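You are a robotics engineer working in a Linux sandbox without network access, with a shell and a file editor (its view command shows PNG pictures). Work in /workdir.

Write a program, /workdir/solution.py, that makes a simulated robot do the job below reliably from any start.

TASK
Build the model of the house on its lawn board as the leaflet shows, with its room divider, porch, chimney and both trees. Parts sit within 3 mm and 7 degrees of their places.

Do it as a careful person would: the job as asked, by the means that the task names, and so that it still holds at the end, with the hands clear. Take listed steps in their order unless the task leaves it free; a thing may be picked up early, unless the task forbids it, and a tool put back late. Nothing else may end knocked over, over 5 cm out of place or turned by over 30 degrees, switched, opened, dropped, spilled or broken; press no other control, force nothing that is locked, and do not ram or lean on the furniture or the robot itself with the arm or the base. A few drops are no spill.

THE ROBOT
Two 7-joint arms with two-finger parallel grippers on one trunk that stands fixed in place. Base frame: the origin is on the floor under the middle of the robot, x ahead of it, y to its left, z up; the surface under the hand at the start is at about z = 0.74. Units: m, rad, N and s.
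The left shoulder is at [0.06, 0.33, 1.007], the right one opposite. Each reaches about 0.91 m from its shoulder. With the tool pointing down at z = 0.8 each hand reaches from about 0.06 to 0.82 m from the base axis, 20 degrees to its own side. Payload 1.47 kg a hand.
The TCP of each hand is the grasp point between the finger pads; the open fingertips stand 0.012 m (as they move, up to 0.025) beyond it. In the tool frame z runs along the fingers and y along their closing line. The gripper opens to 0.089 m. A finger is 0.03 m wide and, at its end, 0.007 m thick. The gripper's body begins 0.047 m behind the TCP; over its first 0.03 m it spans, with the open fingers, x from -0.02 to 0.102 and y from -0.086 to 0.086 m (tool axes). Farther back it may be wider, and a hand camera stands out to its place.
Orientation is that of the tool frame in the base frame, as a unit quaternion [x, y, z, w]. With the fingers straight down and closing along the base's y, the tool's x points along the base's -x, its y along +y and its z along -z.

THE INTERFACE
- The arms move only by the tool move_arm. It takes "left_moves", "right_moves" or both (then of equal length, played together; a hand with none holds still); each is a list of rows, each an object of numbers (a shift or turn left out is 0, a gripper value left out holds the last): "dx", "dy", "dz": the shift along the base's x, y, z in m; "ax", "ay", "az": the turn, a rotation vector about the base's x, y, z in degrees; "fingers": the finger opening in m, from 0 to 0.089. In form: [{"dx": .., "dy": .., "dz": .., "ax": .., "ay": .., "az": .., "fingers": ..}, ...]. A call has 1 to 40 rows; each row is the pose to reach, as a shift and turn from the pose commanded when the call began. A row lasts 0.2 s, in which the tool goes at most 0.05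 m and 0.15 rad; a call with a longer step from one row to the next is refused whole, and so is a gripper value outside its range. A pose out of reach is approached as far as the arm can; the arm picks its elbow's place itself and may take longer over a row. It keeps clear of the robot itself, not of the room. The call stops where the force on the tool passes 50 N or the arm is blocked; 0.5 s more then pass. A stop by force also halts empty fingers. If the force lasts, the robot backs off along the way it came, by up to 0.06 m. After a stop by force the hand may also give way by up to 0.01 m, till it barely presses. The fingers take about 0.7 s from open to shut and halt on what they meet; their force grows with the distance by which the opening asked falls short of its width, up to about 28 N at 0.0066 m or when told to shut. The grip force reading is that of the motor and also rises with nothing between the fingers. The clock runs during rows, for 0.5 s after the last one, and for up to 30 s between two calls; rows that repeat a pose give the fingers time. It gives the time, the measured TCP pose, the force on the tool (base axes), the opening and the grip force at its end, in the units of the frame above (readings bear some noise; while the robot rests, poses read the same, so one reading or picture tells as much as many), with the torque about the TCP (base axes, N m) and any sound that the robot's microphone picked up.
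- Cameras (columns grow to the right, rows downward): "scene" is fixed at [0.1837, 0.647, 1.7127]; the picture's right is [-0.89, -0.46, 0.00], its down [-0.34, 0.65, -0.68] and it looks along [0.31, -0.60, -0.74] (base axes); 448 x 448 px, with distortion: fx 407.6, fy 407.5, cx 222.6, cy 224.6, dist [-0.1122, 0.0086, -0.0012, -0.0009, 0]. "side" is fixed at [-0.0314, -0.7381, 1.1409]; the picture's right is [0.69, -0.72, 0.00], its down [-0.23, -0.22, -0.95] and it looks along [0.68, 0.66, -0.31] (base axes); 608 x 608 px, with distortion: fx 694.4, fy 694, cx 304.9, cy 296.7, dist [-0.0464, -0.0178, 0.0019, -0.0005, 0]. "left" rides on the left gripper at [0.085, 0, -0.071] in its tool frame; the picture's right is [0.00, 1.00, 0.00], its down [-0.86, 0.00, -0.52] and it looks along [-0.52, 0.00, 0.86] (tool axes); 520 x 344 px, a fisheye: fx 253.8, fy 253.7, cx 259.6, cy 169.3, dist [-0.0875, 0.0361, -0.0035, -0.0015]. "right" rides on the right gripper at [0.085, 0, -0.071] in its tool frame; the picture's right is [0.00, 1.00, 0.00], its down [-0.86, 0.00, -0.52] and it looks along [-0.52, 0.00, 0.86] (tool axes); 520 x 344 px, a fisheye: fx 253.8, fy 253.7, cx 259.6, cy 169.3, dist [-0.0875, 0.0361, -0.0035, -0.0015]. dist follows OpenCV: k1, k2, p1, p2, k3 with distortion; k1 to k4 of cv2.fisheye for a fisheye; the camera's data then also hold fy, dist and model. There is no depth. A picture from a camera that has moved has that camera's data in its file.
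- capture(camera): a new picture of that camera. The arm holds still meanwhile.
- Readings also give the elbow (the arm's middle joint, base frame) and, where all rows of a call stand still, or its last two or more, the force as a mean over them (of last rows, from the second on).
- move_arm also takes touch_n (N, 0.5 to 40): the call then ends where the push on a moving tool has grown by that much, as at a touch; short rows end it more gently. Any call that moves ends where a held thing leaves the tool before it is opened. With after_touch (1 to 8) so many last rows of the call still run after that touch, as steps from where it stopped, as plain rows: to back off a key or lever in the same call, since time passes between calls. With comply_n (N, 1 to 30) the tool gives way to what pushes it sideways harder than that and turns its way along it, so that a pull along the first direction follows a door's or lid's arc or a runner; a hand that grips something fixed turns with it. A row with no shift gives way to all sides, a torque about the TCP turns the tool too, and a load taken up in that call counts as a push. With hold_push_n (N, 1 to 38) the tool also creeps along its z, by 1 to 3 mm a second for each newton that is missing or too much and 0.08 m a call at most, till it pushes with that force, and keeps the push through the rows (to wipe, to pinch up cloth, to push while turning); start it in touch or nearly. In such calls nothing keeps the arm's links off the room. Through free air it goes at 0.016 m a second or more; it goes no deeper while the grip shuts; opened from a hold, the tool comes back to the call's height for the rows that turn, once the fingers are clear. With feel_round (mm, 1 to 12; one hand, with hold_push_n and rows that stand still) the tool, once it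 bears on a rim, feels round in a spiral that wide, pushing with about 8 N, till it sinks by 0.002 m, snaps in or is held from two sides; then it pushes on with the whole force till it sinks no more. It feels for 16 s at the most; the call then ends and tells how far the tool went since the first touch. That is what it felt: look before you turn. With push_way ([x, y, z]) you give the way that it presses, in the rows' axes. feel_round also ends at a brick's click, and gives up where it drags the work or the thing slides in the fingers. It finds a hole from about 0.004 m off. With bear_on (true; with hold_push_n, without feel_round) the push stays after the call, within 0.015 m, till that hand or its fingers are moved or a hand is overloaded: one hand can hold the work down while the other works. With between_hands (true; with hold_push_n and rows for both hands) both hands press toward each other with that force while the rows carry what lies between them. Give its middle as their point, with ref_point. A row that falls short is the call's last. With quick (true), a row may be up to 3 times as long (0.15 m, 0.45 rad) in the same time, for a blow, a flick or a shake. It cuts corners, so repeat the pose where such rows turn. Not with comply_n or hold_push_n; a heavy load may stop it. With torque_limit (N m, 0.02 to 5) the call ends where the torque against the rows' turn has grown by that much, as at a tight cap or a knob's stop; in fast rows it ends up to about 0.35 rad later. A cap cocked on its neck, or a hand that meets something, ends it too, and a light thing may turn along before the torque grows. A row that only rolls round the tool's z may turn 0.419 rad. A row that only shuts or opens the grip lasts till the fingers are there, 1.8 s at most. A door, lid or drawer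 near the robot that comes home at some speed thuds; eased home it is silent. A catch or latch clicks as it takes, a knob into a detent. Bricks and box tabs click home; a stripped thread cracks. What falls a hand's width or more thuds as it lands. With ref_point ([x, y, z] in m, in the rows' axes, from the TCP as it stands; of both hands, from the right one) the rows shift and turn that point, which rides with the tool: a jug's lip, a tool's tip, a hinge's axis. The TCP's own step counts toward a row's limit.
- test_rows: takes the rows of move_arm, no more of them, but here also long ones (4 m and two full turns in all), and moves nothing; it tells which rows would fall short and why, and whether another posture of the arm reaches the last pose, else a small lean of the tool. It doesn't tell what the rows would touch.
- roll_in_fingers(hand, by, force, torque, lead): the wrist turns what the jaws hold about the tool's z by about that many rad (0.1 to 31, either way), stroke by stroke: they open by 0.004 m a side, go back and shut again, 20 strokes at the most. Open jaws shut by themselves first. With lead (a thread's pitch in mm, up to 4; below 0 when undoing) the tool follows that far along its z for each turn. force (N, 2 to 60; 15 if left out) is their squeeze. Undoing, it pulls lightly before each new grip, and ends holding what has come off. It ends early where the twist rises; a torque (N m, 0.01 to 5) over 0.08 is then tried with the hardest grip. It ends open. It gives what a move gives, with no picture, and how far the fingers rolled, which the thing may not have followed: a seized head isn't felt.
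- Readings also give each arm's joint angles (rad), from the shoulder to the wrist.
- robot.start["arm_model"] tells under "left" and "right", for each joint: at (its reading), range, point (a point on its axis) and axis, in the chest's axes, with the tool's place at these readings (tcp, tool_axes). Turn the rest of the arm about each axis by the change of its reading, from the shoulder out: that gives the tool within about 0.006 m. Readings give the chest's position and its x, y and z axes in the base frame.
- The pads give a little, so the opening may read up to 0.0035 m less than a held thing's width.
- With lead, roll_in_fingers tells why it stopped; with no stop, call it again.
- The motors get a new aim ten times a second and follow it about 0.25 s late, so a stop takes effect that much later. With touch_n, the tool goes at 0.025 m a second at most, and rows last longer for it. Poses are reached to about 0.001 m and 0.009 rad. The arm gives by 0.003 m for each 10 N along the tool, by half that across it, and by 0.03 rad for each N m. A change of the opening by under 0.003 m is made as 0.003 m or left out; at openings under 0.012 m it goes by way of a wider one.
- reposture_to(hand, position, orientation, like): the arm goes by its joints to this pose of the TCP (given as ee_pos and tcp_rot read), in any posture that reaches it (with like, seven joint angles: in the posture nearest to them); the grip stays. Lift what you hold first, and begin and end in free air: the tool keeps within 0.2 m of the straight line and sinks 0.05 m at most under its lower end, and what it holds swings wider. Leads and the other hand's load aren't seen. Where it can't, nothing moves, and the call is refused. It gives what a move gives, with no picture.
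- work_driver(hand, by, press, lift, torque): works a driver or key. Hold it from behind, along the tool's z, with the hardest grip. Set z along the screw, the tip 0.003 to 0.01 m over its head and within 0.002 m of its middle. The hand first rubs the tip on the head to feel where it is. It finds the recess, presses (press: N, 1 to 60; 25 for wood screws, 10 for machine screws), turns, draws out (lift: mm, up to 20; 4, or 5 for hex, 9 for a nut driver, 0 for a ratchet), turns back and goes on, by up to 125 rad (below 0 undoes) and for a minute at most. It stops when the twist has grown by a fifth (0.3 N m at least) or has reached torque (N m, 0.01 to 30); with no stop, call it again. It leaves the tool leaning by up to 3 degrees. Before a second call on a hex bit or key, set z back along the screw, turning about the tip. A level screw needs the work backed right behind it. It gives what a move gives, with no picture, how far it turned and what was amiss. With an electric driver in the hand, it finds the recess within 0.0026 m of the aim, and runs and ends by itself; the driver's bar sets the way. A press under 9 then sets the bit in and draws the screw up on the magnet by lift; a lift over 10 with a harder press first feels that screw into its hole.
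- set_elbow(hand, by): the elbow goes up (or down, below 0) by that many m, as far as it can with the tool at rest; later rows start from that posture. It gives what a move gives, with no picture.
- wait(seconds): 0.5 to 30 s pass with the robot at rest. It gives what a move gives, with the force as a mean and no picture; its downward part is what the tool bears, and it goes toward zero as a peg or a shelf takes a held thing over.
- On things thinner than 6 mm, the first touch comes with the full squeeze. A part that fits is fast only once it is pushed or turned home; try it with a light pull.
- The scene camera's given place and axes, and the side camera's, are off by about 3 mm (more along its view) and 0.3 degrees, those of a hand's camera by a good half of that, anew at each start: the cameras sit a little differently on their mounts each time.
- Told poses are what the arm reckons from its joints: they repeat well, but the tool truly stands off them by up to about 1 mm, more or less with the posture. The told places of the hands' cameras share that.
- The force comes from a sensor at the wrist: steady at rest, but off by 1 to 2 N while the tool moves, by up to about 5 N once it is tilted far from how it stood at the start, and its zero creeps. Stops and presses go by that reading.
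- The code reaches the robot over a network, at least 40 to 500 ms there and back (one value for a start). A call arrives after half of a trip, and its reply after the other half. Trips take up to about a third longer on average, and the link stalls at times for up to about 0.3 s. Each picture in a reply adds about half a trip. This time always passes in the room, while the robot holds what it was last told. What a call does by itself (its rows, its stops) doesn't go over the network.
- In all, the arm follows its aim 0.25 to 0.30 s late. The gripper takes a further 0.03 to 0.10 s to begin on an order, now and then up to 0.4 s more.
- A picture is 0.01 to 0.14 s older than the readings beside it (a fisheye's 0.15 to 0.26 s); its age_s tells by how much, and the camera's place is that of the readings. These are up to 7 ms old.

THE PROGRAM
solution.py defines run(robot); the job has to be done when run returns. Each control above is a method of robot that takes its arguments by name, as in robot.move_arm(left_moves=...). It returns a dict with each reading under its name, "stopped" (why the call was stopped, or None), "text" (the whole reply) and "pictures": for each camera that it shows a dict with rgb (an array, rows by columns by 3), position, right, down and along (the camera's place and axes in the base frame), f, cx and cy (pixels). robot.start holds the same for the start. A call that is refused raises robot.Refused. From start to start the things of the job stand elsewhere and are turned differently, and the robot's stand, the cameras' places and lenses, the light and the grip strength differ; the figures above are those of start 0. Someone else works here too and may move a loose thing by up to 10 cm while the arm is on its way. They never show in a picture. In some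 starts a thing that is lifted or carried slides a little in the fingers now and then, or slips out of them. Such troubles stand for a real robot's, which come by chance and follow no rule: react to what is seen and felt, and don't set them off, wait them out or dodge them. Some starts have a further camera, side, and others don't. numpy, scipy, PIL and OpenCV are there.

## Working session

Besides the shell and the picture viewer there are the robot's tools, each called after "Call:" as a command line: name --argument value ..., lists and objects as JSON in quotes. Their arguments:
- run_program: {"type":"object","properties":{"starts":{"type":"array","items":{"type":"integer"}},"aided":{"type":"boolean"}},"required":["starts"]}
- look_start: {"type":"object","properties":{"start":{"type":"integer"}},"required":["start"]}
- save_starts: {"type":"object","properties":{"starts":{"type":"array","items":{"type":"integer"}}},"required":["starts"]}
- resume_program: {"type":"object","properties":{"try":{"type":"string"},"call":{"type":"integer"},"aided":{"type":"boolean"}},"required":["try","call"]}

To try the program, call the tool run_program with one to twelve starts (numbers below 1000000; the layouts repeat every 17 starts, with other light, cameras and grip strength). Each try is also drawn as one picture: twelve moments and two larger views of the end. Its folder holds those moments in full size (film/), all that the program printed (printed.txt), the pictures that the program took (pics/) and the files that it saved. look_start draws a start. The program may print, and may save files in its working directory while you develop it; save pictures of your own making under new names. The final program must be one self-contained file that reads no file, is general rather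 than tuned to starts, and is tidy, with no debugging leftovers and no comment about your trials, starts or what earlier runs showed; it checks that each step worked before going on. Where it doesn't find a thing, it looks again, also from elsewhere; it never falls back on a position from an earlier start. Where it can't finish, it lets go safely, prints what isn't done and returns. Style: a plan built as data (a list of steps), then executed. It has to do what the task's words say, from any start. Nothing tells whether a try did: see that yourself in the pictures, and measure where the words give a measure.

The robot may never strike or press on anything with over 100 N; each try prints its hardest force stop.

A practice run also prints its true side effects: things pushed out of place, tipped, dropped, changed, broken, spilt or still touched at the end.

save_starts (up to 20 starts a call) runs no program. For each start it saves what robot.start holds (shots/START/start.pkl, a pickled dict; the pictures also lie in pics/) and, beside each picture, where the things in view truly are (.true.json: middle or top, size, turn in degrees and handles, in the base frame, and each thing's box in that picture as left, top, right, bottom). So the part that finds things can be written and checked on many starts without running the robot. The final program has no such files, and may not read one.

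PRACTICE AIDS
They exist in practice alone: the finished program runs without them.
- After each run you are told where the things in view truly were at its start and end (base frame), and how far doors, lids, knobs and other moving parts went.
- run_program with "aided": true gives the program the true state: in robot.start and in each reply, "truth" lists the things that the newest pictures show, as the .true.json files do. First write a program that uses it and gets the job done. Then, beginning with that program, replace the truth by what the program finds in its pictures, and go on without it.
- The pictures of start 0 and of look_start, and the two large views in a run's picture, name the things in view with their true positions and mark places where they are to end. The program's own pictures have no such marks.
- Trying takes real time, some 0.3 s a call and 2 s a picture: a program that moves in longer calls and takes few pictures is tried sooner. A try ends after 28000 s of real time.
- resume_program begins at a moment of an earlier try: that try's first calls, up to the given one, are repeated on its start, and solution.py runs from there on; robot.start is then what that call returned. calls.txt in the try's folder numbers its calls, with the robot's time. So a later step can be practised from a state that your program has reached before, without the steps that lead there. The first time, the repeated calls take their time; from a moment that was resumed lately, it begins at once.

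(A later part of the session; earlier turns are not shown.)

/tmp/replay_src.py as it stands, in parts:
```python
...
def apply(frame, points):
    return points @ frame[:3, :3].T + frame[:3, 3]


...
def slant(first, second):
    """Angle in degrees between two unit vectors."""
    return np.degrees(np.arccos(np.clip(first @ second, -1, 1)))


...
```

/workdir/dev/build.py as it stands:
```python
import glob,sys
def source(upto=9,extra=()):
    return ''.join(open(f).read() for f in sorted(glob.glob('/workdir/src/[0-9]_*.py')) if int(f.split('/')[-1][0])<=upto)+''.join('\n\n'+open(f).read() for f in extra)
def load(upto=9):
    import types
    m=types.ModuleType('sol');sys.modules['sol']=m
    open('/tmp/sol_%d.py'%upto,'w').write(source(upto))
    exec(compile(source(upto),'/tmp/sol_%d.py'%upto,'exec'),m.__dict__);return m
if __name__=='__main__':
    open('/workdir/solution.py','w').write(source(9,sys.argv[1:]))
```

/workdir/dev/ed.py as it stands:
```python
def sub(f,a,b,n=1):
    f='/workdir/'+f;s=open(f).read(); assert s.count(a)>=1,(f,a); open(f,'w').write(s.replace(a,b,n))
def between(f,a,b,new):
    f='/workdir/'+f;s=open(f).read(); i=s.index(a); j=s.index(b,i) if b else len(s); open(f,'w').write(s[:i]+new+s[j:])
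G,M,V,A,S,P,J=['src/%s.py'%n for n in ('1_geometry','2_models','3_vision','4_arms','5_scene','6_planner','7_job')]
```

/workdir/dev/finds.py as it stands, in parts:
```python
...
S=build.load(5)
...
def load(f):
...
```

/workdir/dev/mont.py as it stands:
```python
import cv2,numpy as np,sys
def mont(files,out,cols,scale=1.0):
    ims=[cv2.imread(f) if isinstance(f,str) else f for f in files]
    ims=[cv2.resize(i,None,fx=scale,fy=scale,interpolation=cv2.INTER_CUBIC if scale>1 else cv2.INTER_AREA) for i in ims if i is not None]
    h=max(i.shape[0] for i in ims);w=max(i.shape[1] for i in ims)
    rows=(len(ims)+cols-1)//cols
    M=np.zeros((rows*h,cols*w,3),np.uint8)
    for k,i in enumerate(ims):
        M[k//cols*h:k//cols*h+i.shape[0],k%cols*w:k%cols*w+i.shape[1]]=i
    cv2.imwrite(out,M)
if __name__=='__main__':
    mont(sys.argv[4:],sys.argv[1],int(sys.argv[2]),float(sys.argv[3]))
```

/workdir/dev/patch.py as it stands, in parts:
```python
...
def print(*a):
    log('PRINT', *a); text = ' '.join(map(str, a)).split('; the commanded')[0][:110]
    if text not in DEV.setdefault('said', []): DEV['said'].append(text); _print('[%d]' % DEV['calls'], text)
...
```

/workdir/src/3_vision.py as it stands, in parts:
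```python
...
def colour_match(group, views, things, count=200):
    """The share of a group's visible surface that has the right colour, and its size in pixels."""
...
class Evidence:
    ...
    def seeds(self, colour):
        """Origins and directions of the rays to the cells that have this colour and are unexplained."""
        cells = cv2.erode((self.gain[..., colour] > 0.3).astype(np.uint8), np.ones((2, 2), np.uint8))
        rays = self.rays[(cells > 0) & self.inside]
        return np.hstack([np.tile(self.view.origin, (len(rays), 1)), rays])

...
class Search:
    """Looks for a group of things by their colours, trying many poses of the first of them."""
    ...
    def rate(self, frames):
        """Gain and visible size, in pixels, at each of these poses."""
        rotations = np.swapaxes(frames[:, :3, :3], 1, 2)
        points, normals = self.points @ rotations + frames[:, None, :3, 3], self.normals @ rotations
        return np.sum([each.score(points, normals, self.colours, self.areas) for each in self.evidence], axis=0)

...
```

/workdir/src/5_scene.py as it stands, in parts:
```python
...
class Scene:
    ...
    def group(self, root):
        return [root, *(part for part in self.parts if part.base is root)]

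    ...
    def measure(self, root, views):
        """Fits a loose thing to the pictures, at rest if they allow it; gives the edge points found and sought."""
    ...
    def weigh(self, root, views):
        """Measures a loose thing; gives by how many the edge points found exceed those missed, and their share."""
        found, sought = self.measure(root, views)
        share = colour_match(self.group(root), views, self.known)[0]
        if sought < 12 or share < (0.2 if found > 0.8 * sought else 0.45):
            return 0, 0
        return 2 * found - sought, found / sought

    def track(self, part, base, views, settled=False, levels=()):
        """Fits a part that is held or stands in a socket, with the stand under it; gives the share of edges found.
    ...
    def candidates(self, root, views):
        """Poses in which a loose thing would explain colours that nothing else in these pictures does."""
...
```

```bash
cd /workdir/dev; export OMP_NUM_THREADS=1 OPENBLAS_NUM_THREADS=1; python3 - <<'E'
from ed import *
between(S,"    def weigh(","    def track(",'''    def weigh(self, root, views):
        """Measures a loose thing; gives how much speaks for it being there, and the share of its edges found."""
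        found, sought = self.measure(root, views)
        edges, colours = found / max(sought, 1), colour_match(self.group(root), views, self.known)[0]
        if sought < 12 or edges < 0.5 or colours < (0.2 if edges > 0.8 else 0.45):
            return 0, 0
        return found * edges ** 3 * colours, edges

''')
E
cat > x.py <<'E'
from finds import *
np.set_printoptions(precision=0)
for n in ('14.10_0639_col','14.0_0352','14.2_0134'):
    r,sc,part,views,truth=load(glob.glob('/workdir/data/finds/%s*.pkl'%n)[0]);c=np.array(truth[0]['centre']);print(n,c*1e3,sc.bounds.ravel()*1e3)
    C=sc.candidates(part,views);se=S.Search([part],views,sc.known,sc.bounds);print('  seeds',[len(e.seeds(se.colours[0])) for e in se.evidence])
    if len(C): print('  ',' '.join('%s t%.0f %s'%(S.apply(f,part.shape.middle)*1e3,S.slant(f[:3,2],S.Z),g) for f,g in zip(C,se.rate(np.array(C)).T)))
E
python3 x.py
```

```text
14.10_0639_col [ 459. -249.  772.] [ 367. -624.  816.  485.]
  seeds [0, 0, 1, 1]
   [694. -69. 763.] t90 [ 73. 349.] [694. -93. 763.] t90 [ 72. 325.] [704. -81. 743.] t90 [ 68. 314.] [704. -93. 743.] t90 [ 65. 305.] [690. -80. 763.] t90 [ 51. 220.] [691. -64. 763.] t90 [ 42. 236.] [692. -91. 768.] t99 [ 84. 367.] [699. -78. 753.] t109 [ 83. 378.] [677. -53. 799.] t119 [125. 536.] [665. -71. 819.] t44 [119. 532.] [669. -63. 809.] t115 [116. 459.]
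14.0_0352 [ 506. -209.  763.] [ 418. -564.  812.  631.]
  seeds [0, 0, 16, 15]
   [ 508. -203.  764.] t90 [135. 317.] [ 507. -209.  764.] t90 [115. 283.] [ 507. -187.  764.] t90 [106. 344.] [ 507. -196.  771.] t0 [ 39. 305.] [ 509. -206.  760.] t95 [154. 351.] [ 509. -190.  761.] t92 [123. 375.] [ 508. -205.  760.] t82 [166. 411.] [ 509. -200.  755.] t113 [152. 465.] [ 508. -207.  761.] t92 [146. 332.]
14.2_0134 [563. -71. 744.] [ 468. -690.  862.  725.]
  seeds [0]
```

```bash
cd /workdir; ls; wc -l src/*; cat src/7_job.py
```

```text
data
dev
pics
runs
shots
solution.py
src
start0
view
   200 src/1_geometry.py
   185 src/2_models.py
   358 src/3_vision.py
   168 src/4_arms.py
   227 src/5_scene.py
   389 src/6_planner.py
   595 src/7_job.py
  2122 total


# ---------------------------------------------------------------------------- the job

@dataclass
class Seat:
    """Where a part goes, and how it is brought there."""
    place: np.ndarray           # its pose on the board or stand
    gates: tuple = (12,)        # heights over that, in mm, at which the aim is checked
    aside: tuple = (0, 0)       # how far, in mm, it keeps from its neighbours on the way down


PLAN = [
    ("survey",),
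    ("draw_near", "rack", 3.3),
    ("build", "divider", Seat(socket(-35, 25, 90))),
    ("build", "door", Seat(socket(0, -26))),
    ("build", "doorway wall", Seat(socket(0, -26), (72, 48, 12), (0, -2.5))),
    ("draw_near", "board", 3.5),
    ("build", "window wall", Seat(socket(0, 76), (72, 12), (0, 2.5))),
    ("build", "gable", Seat(socket(81, 25, 90), (79, 12), (2.5, 0))),
    ("build", "gable", Seat(socket(-81, 25, 90), (79, 12), (-2.5, 0))),
    ("push_back", "rack"),
    ("inspect",),
    ("build", "column", Seat(socket(-28, -54))),
    ("build", "column", Seat(socket(28, -54))),
    ("build", "canopy", Seat(socket(0, -54, 90, 48), (23, 11), (0, -2))),
    ("build", "roof", Seat(socket(0, 25, 0, 55.5))),
    ("build", "chimney", Seat(socket(50, 53), (109, 12))),
    ("push_back", "board"),
    ("build", "maple", Seat(socket(122, -55))),
    ("build", "fir", Seat(socket(-122, -55))),
    ("inspect",),
    ("withdraw",),
]
SURVEY = [(0.42, 0.38, 30), (0.62, 0.36, 25), (0.62, 0.10, 0), (0.42, 0.10, 0)]     # x, outward, heading
SECOND_LOOK = [(0.60, 0.50, -40), (0.65, 0.30, -70), (0.62, 0.05, -150), (0.48, 0.15, -100)]
NUDGES = [(0, 0), (0, 0), (1, 0), (-1, 0), (0, 1), (0, -1), (2, 0), (-2, 0)]        # mm, while seeking a slot
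ATTEMPTS = 10
LEEWAY = 0.025      # how far from its place the board or the rack may be left


class Job:
    """Carries out the steps of the plan."""

    def __init__(self, robot):
        self.hands = [Hand(robot, side) for side in HANDS]
        self.scene = Scene()
        self.planner = Planner(self.scene, self.hands)
        self.board = self.scene.stands["board"]
        self.built, self.pulls, self.misses = {}, {}, []

    # ------------------------------------------------------------------ getting about

    def other(self, hand):
        return self.hands[hand is self.hands[0]]

    def fly(self, hand, goal, joints=None):
        """Takes a hand up, and over to a pose at the flying height."""
        rise = self.planner.ascent(hand, hand.frame)[1:]
        if rise:
            hand.move(*rise, step=0.045)
        joints = hand.arm.posture(goal) if joints is None else joints
        hand.reposture(goal, joints)

    def rest(self, hand):
        rotation = about(Z, -70 * hand.outward) @ about(Y, -25) @ DOWN
        goal = pose((0.3, 0.5 * hand.outward, self.scene.table + FLYING_HEIGHT + 0.02), rotation)
        if gap(hand.frame, goal)[0] > 0.01:
            self.fly(hand, goal)

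    def watch(self, worker, tool):
        """Brings the other hand to where it sees the worker set a part down; gives the hands that can look."""
        watcher, room = self.other(worker), Envelope(WIDE_OPEN, 0.04, 0.04)
        body = gripper_shade(WIDE_OPEN).cloud
        cloud = np.vstack([self.scene.cloud(), apply(worker.frame, body), apply(tool, body)])
        for goal, _ in self.planner.lookout(watcher, tool[:3, 3] + 0.03 * tool[:3, 2]):
            if not any(room.hits(each, cloud) for each in trace([watcher.frame, goal], 0.05)) \
                    and watcher.can_follow([goal]):
                watcher.move(goal, step=0.045, fingers=WIDE_OPEN)
                return [worker, watcher]
        return [worker]

    # ------------------------------------------------------------------ looking

    def look(self, hand, with_tint=False):
        view = hand.look()
        view.table, view.grippers = self.scene.table, [thing for each in self.hands for thing in each.outline()]
        view.balance(self.scene.known, (0.25, 0.1, 0.05) if with_tint else (0.06, 0.06), with_tint)
        return view

    def sweep(self, hand, stations, with_tint=False):
        """Pictures of one half of the table."""
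        self.rest(self.other(hand))
        views = []
        for x, outward, heading in stations:
            tool = pose((x, outward * hand.outward, self.scene.table + FLYING_HEIGHT + 0.02),
                        about(Z, heading * hand.outward) @ DOWN)
            if not views:
                self.fly(hand, tool)
            hand.move(tool, step=0.045, **({} if self.scene.group(hand.tool)[1:] else {"fingers": WIDE_OPEN}))
            views.append(self.look(hand, with_tint))
        return views

    def survey(self):
        views = []
        for hand in self.hands:
            views += self.sweep(hand, SURVEY, with_tint=True)
            hand.calibrate(views[-len(SURVEY):])
        for root in self.scene.loose * 2:
            if self.scene.locate(root, views) and root is self.board:
                self.scene.table = self.board.frame[2, 3] - BOARD_HEIGHT * MM
        for root in self.scene.loose:
            self.find(root)
        self.scene.chart(views)

    def find(self, root):
        """Makes sure that it is known where a loose thing is; places where the fingers missed it come last."""
        views = []
        for stations in (SURVEY, SECOND_LOOK):
            if root.local is None:
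                views += [view for hand in self.hands for view in self.sweep(hand, stations)]
                for other in self.scene.loose:
                    if other.local is not None:
                        self.scene.locate(other, views)
                self.scene.locate(root, views, self.misses)
        if root.local is None and not self.scene.locate(root, views):
            raise Trouble(f"the {root.name} is nowhere to be seen")

    def sight(self, hands, part, base, **options):
        """Measures a part, held or standing, and the board or stand under it, in the same pictures."""
        views = [self.look(hand) for hand in hands]
        if base and not self.scene.locate(base, views):
            base.local = None
            raise Trouble(f"the {base.name} is not where it was")
        return self.scene.track(part, base, views, **options)

    # ------------------------------------------------------------------ handling one part

    def take(self, part, plan):
        """Looks at a part from above and from close by, and pinches it."""
        hand, giver, root = plan.hand, self.other(plan.hand), part.base or part
        self.planner.tried.append((part, hand, plan.hold))
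        if root is not giver.tool:
            self.rest(giver)
        self.fly(hand, plan.descent[0], plan.joints)
        for path in (None, plan.descent):
            if path:
                hand.move(*path, fingers=plan.pinch.opening)
            view = self.look(hand)
            self.scene.review(view)
            if root is giver.tool:
                self.scene.track(part, None, [self.look(giver), view])
            elif not self.scene.locate(root, [view]):
                root.local = None
                raise Trouble("it is not where it was")
            if gap(part.frame @ plan.hold, plan.start @ plan.hold)[0] > 0.008 or part.error(plan.start)[1] > 8:
                raise Trouble("it has moved")
        if part.base in self.scene.stands.values():
            self.scene.track(part, root, [view])
        self.pinch(part, plan)
        if root is giver.tool:
            giver.grip(giver.pinch.opening)
            giver.move(backed(giver.frame, 2 * STAND_OFF), step=0.015)
            self.rest(giver)

    def pinch(self, part, plan):
        """Goes in from the stand-off and shuts the fingers on a part."""
        hand, tool = plan.hand, part.frame @ plan.hold
        if not hand.can_follow([tool, *plan.route[::4], plan.route[-1], plan.goal @ plan.hold]):
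            raise Trouble("the arm can't follow the path")
        hand.move(backed(tool, STAND_OFF - 0.01))
        if not hand.move(tool, step=0.005, touch=5):
            if gap(hand.frame, tool)[0] > 0.004:
                raise Trouble("the fingers met something")
            hand.shift(1.5 * MM * Z)
        hand.grip(0)
        if hand.width < 0.002 and part.base is not self.other(hand).tool:
            self.misses.append(part.middle)
            part.base = part.local = None
        if not -0.004 < hand.width - plan.pinch.width < 0.002:
            raise Trouble(f"the fingers closed on {hand.width / MM:.1f} mm")
        error = inverse(hand.frame) @ part.frame @ plan.hold
        hand.pinch, part.base = plan.pinch, hand.tool
        part.local = pose(error[:3, 3] * [1, 0, 1], turn(turn_vector(error[:3, :3]) * Y)) @ inverse(plan.hold)
        part.grasped = part.local

    def holds(self, hand, part):
        return part.base is hand.tool and hand.width > hand.pinch.width - 0.005

    def carry(self, hand, part, goal, route=None):
        """Lifts the held part and takes it over to above a pose."""
        route = route or self.planner.onward(hand, part, goal)
        if not route:
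            raise Trouble("it can't be carried there")
        hand.shift(min(0.015, route[0][2, 3] - hand.frame[2, 3]) * Z, step=0.005)
        hand.move(*route, step=0.032)

    def steer(self, hand, part, goal):
        """Brings the held part to a pose near by, as exactly as the arm allows."""
        if np.linalg.norm((goal - part.frame)[:2, 3]) > 0.02:
            raise Trouble("it is no longer over its place")
        hand.move(goal @ inverse(part.local), step=0.01)
        for _ in range(3):
            error = goal[:3, 3] - part.frame[:3, 3]
            if np.linalg.norm(error[:2]) < 0.35 * MM:
                break
            hand.shift(error)

    def insert(self, hand, part, base, place, seat):
        """Lowers the held part through its gates into its seat, and lets go of it there."""
        def goal(height, aside=(0, 0)):
            return shifted(base.frame @ place, base.frame[:3, :3] @ np.r_[aside, height] * MM)

        def height():
            return (part.frame[2, 3] - goal(0)[2, 3]) / MM

        def levels():
            return goal(0)[2, 3], goal(FOOT)[2, 3]

        hands = self.watch(hand, goal(0) @ inverse(part.local))
        self.sight(hands, part, base)
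        for gate in [gate for gate in seat.gates if gate < height() + 20]:
            for nudge in NUDGES:
                self.steer(hand, part, goal(height(), np.add(seat.aside, nudge)))
                if hand.shift((gate - height()) * MM * Z, step=0.005, touch=5):
                    self.sight(hands, part, base, settled=True)
                    break
                self.sight(hands, part, base, levels=levels())
                hand.shift(0.008 * Z)
            else:
                raise Trouble("something is in its way")
        for nudge in NUDGES:
            self.steer(hand, part, goal(seat.gates[-1], np.multiply(seat.aside, 0.1) + nudge))
            hand.shift(-(height() + 6) * MM * Z, step=1.5 * MM, touch=7)
            if 1.2 < height() < FOOT - 3:
                hand.shift(-(height() + 3) * MM * Z, step=1.5 * MM, touch=12)
            self.sight(hands, part, base, settled=True, levels=levels())
            if height() < 3.5:
                break
            hand.shift((seat.gates[-1] - height() + 2) * MM * Z, step=0.005)
            self.sight(hands, part, base)
        else:
            raise Trouble("it does not go home")
        self.release(hand, part, base)
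        part.local = place
        if self.sight(hands, part, base) < 0.3:
            part.base = part.local = None
            raise Trouble("it did not stay in its place")
        if not self.is_seated(part, goal(0)):
            raise Trouble("it does not sit well")

    @staticmethod
    def is_seated(part, goal):
        distance, angle = part.error(goal)
        return distance < 2.5 * MM and angle < 5

    def lay_down(self, hand, part, goal):
        """Sets the held part on the table."""
        self.sight(self.watch(hand, goal @ inverse(part.local)), part, None)
        hand.move(shifted(goal @ inverse(part.local), 0.012 * Z), step=0.02)
        hand.shift(-0.015 * Z, step=1.5 * MM, touch=4)
        self.release(hand, part, None)
        if not self.scene.locate(part, [self.look(hand)]):
            part.local = None
            raise Trouble(f"the {part.name} did not stay where it was laid")

    def release(self, hand, part, base):
        part.attach(base)
        hand.grip(hand.pinch.opening)
        hand.move(backed(hand.frame, STAND_OFF), step=0.012)

    def free_hands(self):
        """Opens the hands after a mishap; what they still hold is set down on the table."""
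        for hand in self.hands:
            for part in self.scene.group(hand.tool)[1:]:
                if not self.holds(hand, part):
                    part.base = part.local = None
            if not self.scene.group(hand.tool)[1:] and hand.width < 0.085 and hand.frame[2, 3] < self.scene.table + 0.3:
                hand.grip(min(hand.width + 0.012, WIDE_OPEN))
                hand.move(backed(hand.frame, 0.03), step=0.012)
        for hand in self.hands:
            for part in self.scene.group(hand.tool)[1:]:
                self.set_aside(hand, part)

    def set_aside(self, hand, part):
        """Lays the held part on a free spot, or else lowers it where it is until it rests."""
        self.rest(self.other(hand))
        for goal, route in self.planner.restings(hand, part, self.free_spots(part)):
            self.carry(hand, part, goal, route)
            return self.lay_down(hand, part, goal)
        hand.shift((self.scene.table - hand.frame[2, 3]) * Z, step=0.005, touch=4)
        self.release(hand, part, None)
        part.local = None

    def persist(self, what, action, remedy=None):
        """Tries an action a few times; after each mishap the hands are freed and what was lost is looked for."""
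        for count in range(ATTEMPTS):
            try:
                if count:
                    self.free_hands()
                    for root in self.scene.loose:
                        self.find(root)
                if count > 2 and remedy:
                    remedy()
                return action()
            except Trouble as trouble:
                print(f"{what}: {trouble}")
        raise Trouble(f"the {what} could not be done")

    # ------------------------------------------------------------------ making room

    def lane(self, name):
        """Poses that cover where the board or the rack is drawn, and where the fingers push it back."""
        home, pull = self.pulls[name]
        end = pull + 0.03 * unit(pull) * (np.linalg.norm(pull) > LEEWAY)
        return [shifted(home, share * end) for share in (0, 0.5, 1)]

    def free_spots(self, part):
        lanes = [apply(frame, SHAPES[name].cloud) for name in self.pulls for frame in self.lane(name)]
        return self.planner.spots(part, lanes)

    def unblock(self, part, ways, fixed=()):
        """The first of some ways to move a part, or None; parts that hinder it are moved off, unless they are fixed."""
        near = [other for other in self.scene.strays
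                if other not in (part, *fixed) and np.linalg.norm(other.middle - part.middle) < 0.15]
        near.sort(key=lambda other: np.linalg.norm(other.middle - part.middle))
        for count in range(len(near) + 1):
            for plan in ways(near[:count]):
                if count == 0:
                    return plan
                self.park(near[count - 1], (part, *fixed))
                return self.unblock(part, ways, (near[count - 1], *fixed))

    def park(self, part, fixed=()):
        """Moves a loose part out of the way: the maple, which stands badly, into the holder."""
        holder = self.scene.stands["holder"]
        for place in TREE_SOCKETS if part.name == "maple" and holder.local is not None else ():
            for plan in self.planner.transfers(part, [part.frame], [holder.frame @ place]):
                return self.bring(part, plan, holder, Seat(place))
        if not self.lay_anew(part, fixed=fixed):
            raise Trouble(f"there is no place to put the {part.name}")

    def lay_anew(self, part, onward=None, fixed=()):
        """Lays a loose part on a free spot, if it can; with onward, on one from which that finds a way."""
        plan = self.unblock(part, lambda others: self.planner.detours(part, self.free_spots(part), others, onward), fixed)
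        if plan:
            self.take(part, plan)
            self.carry(plan.hand, part, plan.goal, plan.route)
            self.lay_down(plan.hand, part, plan.goal)
        return bool(plan)

    def slide(self, part):
        """Draws a part that can't be pinched where it lies to a better place, under the shut fingertips."""
        for way, (hand, tool, arrival) in self.planner.slides(part):
            before = part.frame
            self.arrive(hand, arrival, part, 0)
            if hand.move(shifted(tool, -0.006 * Z), step=0.004, touch=3):
                part.local = None
                raise Trouble("the fingertips did not meet it")
            hand.rub(way, 6)
            hand.move(backed(hand.frame, STAND_OFF), fingers=0.03)
            part.frame = self.scene.dropped(part, shifted(part.frame, way))
            hand.shift(0.04 * Z, fingers=WIDE_OPEN)
            if not self.scene.locate(part, [self.look(hand)]):
                part.local = None
            elif gap(part.frame, before)[0] < 0.3 * np.linalg.norm(way):
                self.planner.tried.append((part, unit(way)))
            return

    def arrive(self, hand, arrival, root, opening):
        """Brings the empty hand to the stand-off of a stroke, and checks that the thing to be moved is still there."""
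        _, joints, descent = arrival
        self.rest(self.other(hand))
        self.fly(hand, descent[0], joints)
        hand.move(*descent, fingers=opening)
        before = root.frame
        if not self.scene.locate(root, [self.look(hand)]):
            root.local = None
        if root.local is None or root.error(before)[0] > 0.008:
            raise Trouble(f"the {root.name} is not where it was")

    def hand_over(self, part, plan, goal):
        """Holds a part out to the other hand; gives the way for that to take it on."""
        giver = plan.hand
        self.take(part, plan)
        self.carry(giver, part, plan.goal, plan.route)
        self.sight([giver], part, None)
        for meeting in self.planner.meetings(part, giver):
            meeting = min(meeting @ part.symmetries(), key=lambda each: gap(each, part.frame)[1])
            tool = meeting @ inverse(part.local)
            onward = self.planner.takeover(part, giver, plan.pinch, meeting, inverse(part.local), [goal], margin=0.002)
            if onward and gap(tool, giver.frame)[1] < 70 and giver.can_follow([tool]):
                giver.move(tool, step=0.02)
                return onward
        raise Trouble("the other hand can't take it over")

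    def choose(self, part, goal):
        """A way to take a part to a pose, after laying it anew or holding it out to the other hand if need be."""
        for kind in (self.planner.transfers, self.planner.handovers):
            def ways(starts, ignoring):
                return kind(part, starts, [goal], ignoring)

            plan = self.unblock(part, lambda ignoring: ways([part.frame], ignoring))
            if not plan and part.base is None and self.lay_anew(part, ways):
                plan = next(ways([part.frame], ()), None)
                if not plan:
                    raise Trouble("it did not come to lie as planned")
            if plan:
                return plan if kind == self.planner.transfers else self.hand_over(part, plan, goal)
        if part.base is None:
            self.slide(part)
        raise Trouble("there was no way to take it from where it lay")

    def bring(self, part, plan, base, seat):
        """Takes a part to a seat; if it won't go in, it is put back where it came from."""
        hand, place, (source, origin) = plan.hand, inverse(base.frame) @ plan.goal, (part.base, part.local)
        self.take(part, plan)
        for route in (plan.route, None, None):
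            try:
                self.find(base)
                self.carry(hand, part, base.frame @ place, route)
                return self.insert(hand, part, base, place, seat)
            except Trouble as trouble:
                if not self.holds(hand, part):
                    raise
                print(f"{part.name}: {trouble}")
        if source in self.scene.stands.values():
            self.find(source)
            self.carry(hand, part, source.frame @ origin)
            self.insert(hand, part, source, origin, Seat(origin))
        raise Trouble("it had to be put down")

    # ------------------------------------------------------------------ the steps

    def build(self, name, seat):
        self.place(next(part for part in self.scene.parts if part.name == name and part not in self.built), seat)

    def place(self, part, seat):
        def attempt():
            self.find(self.board)
            self.find(part.base or part)
            goal = self.board.frame @ seat.place
            if self.is_seated(part, goal):
                return part.attach(self.board)
            for other in self.scene.strays:
                if other is not part and np.all(np.abs(apply(inverse(self.board.frame), other.middle)[:2]) < (0.15, 0.1)):
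                    self.park(other, [part])
            self.bring(part, self.choose(part, goal), self.board, seat)

        def remedy():
            self.find(self.board)
            if self.planner.effort(part, self.board.frame @ seat.place) > 2:
                self.draw_near("board", 2)

        self.planner.tried.clear()
        self.persist(part.name, attempt, remedy)
        self.built[part] = seat

    def needed_pull(self, stand, effort):
        """How far the board or the rack must come for the arms to work on all of it within some effort."""
        if stand is self.board:
            parts = {part.name: part for part in self.scene.parts if part not in self.built}
            poses = [(parts[name], shifted(stand.frame @ seat.place, seat.gates[0] * MM * Z))
                     for _, name, seat in (step for step in PLAN if step[0] == "build") if name in parts]
        else:
            poses = [(part, shifted(part.frame, 0.06 * Z)) for part in self.scene.group(stand)[1:]]
        for pull in np.arange(0, 0.2, 0.02)[:, None] * -stand.frame[:3, 1] * [1, 1, 0]:
            limit = 0.8 * effort if pull.any() else effort
            if all(self.planner.effort(part, shifted(frame, pull)) < limit for part, frame in poses):
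                break
        return pull

    def draw_near(self, name, effort):
        """Draws the board or the rack closer by a wall that stands in it, if it is too far away."""
        stand = self.scene.stands[name]
        walls = [part for part in self.scene.group(stand) if part.name in dict(STOCK["rack"])]

        def attempt():
            self.find(stand)
            pull = self.needed_pull(stand, effort)
            if not pull.any() or not walls:
                return
            wall = min(walls, key=lambda part: part.middle[0])
            home = self.pulls[name][0] if name in self.pulls else stand.frame
            self.pulls[name] = home, stand.frame[:3, 3] - home[:3, 3] + pull
            for part in reversed(self.scene.strays):
                if part.base is None and any(touches(stand.shape, frame, apply(part.frame, part.shape.cloud), 0.012)
                                             for frame in self.lane(name)):
                    self.park(part)
            self.drag(stand, wall, pull)
            if self.needed_pull(stand, effort).any():
                raise Trouble("it is still too far away")

        if not any(part.name == "roof" for part in self.built):
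            self.planner.tried.clear()
            self.persist(f"pull on the {name}", attempt)

    def drag(self, stand, wall, way):
        """Moves a board or rack by one of its walls, and leaves that wall upright."""
        plan, place = self.choose(wall, shifted(wall.frame, way)), upright(wall.local)
        self.take(wall, plan)
        hand, before = plan.hand, plan.hand.frame
        try:
            hand.shift(way + 0.004 * unit(way), step=0.005, touch=20)
            stand.frame = shifted(stand.frame, (hand.frame - before)[:3, 3] * [1, 1, 0] - 0.003 * unit(way))
            if self.scene.locate(stand, [self.look(hand)]):
                hand.move(stand.frame @ place @ inverse(wall.local), step=0.005, touch=10)
        finally:
            self.release(hand, wall, stand)
            wall.local = place
        self.sight([hand], wall, stand)

    def push_back(self, name):
        """Pushes the board or the rack back to where it was drawn from."""
        stand, (home, _) = self.scene.stands[name], self.pulls.get(name, (None, None))

        def missing():
            self.find(stand)
            return (home - stand.frame)[:3, 3] @ stand.frame[:3, 1]

        def attempt():
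            if missing() > LEEWAY:
                self.shove(stand, missing())
            if missing() > LEEWAY:
                raise Trouble("it is not back yet")

        if home is not None:
            self.persist(f"push on the {name}", attempt)
            del self.pulls[name]

    def shove(self, stand, distance):
        """Pushes a board or rack away, with the open fingertips against its near side."""
        self.find(stand)
        axes, way = stand.frame[:3, :3], stand.frame[:3, 1]
        point = apply(stand.frame, (stand.shape.hull[:, 1].min() - 0.035) * Y) * [1, 1, 0] + (self.scene.table + 0.004) * Z
        stroke = self.planner.stroke(point, (distance + 0.02) * way, axes, WIDE_OPEN, (180, 0),
                                     self.scene.cloud(without=self.scene.group(stand)))
        if not stroke:
            raise Trouble("there is no room for the fingers")
        hand, tool, arrival = stroke
        self.arrive(hand, arrival, stand, WIDE_OPEN)
        if not hand.move(tool, step=0.005, touch=5):
            raise Trouble("the fingers met something")
        hand.shift((distance + 0.019) * way, step=0.005, touch=20)
        stand.frame = shifted(stand.frame, max((hand.frame[:3, 3] - tool[:3, 3]) @ way - 0.019, 0) * way)
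        hand.move(shifted(hand.frame, -0.02 * way), shifted(hand.frame, 0.08 * Z - 0.02 * way), step=0.02)
        if not self.scene.locate(stand, [self.look(hand)]):
            stand.local = None

    def inspect(self):
        """Looks the model over from both sides, and sets again whatever has left its place."""
        def attempt():
            self.find(self.board)
            views = []
            for hand in self.hands:
                self.rest(self.other(hand))
                for goal, joints in itertools.islice(self.planner.lookout(hand, self.board.middle), 1):
                    self.fly(hand, goal, joints)
                    views.append(self.look(hand))
            if not self.scene.locate(self.board, views):
                self.board.local = None
                raise Trouble("the board is not where it was")
            return views

        views = self.persist("look at the model", attempt)
        for part, seat in list(self.built.items()):
            if part.base is self.board and self.scene.track(part, self.board, views, settled=True) < 0.25:
                part.base = part.local = None
            if part.local is None or not self.is_seated(part, self.board.frame @ seat.place):
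                print(f"The {part.name} has left its place.")
                self.place(part, seat)

    def withdraw(self):
        """Lets go of everything, and takes both hands away from the table."""
        for _ in range(3):
            with suppress(Trouble):
                self.free_hands()
                for hand in self.hands:
                    self.rest(hand)
                return


def run(robot):
    job, left = Job(robot), list(PLAN)
    try:
        while left:
            action, *arguments = left[0]
            getattr(job, action)(*arguments)
            left.pop(0)
        print("The house is built.")
    except Exception as trouble:
        print(f"Stopped: {trouble}.")
        print("Not done:", ", ".join(" ".join(step[:2]) for step in left if step[0] != "withdraw"))
        job.withdraw()
```

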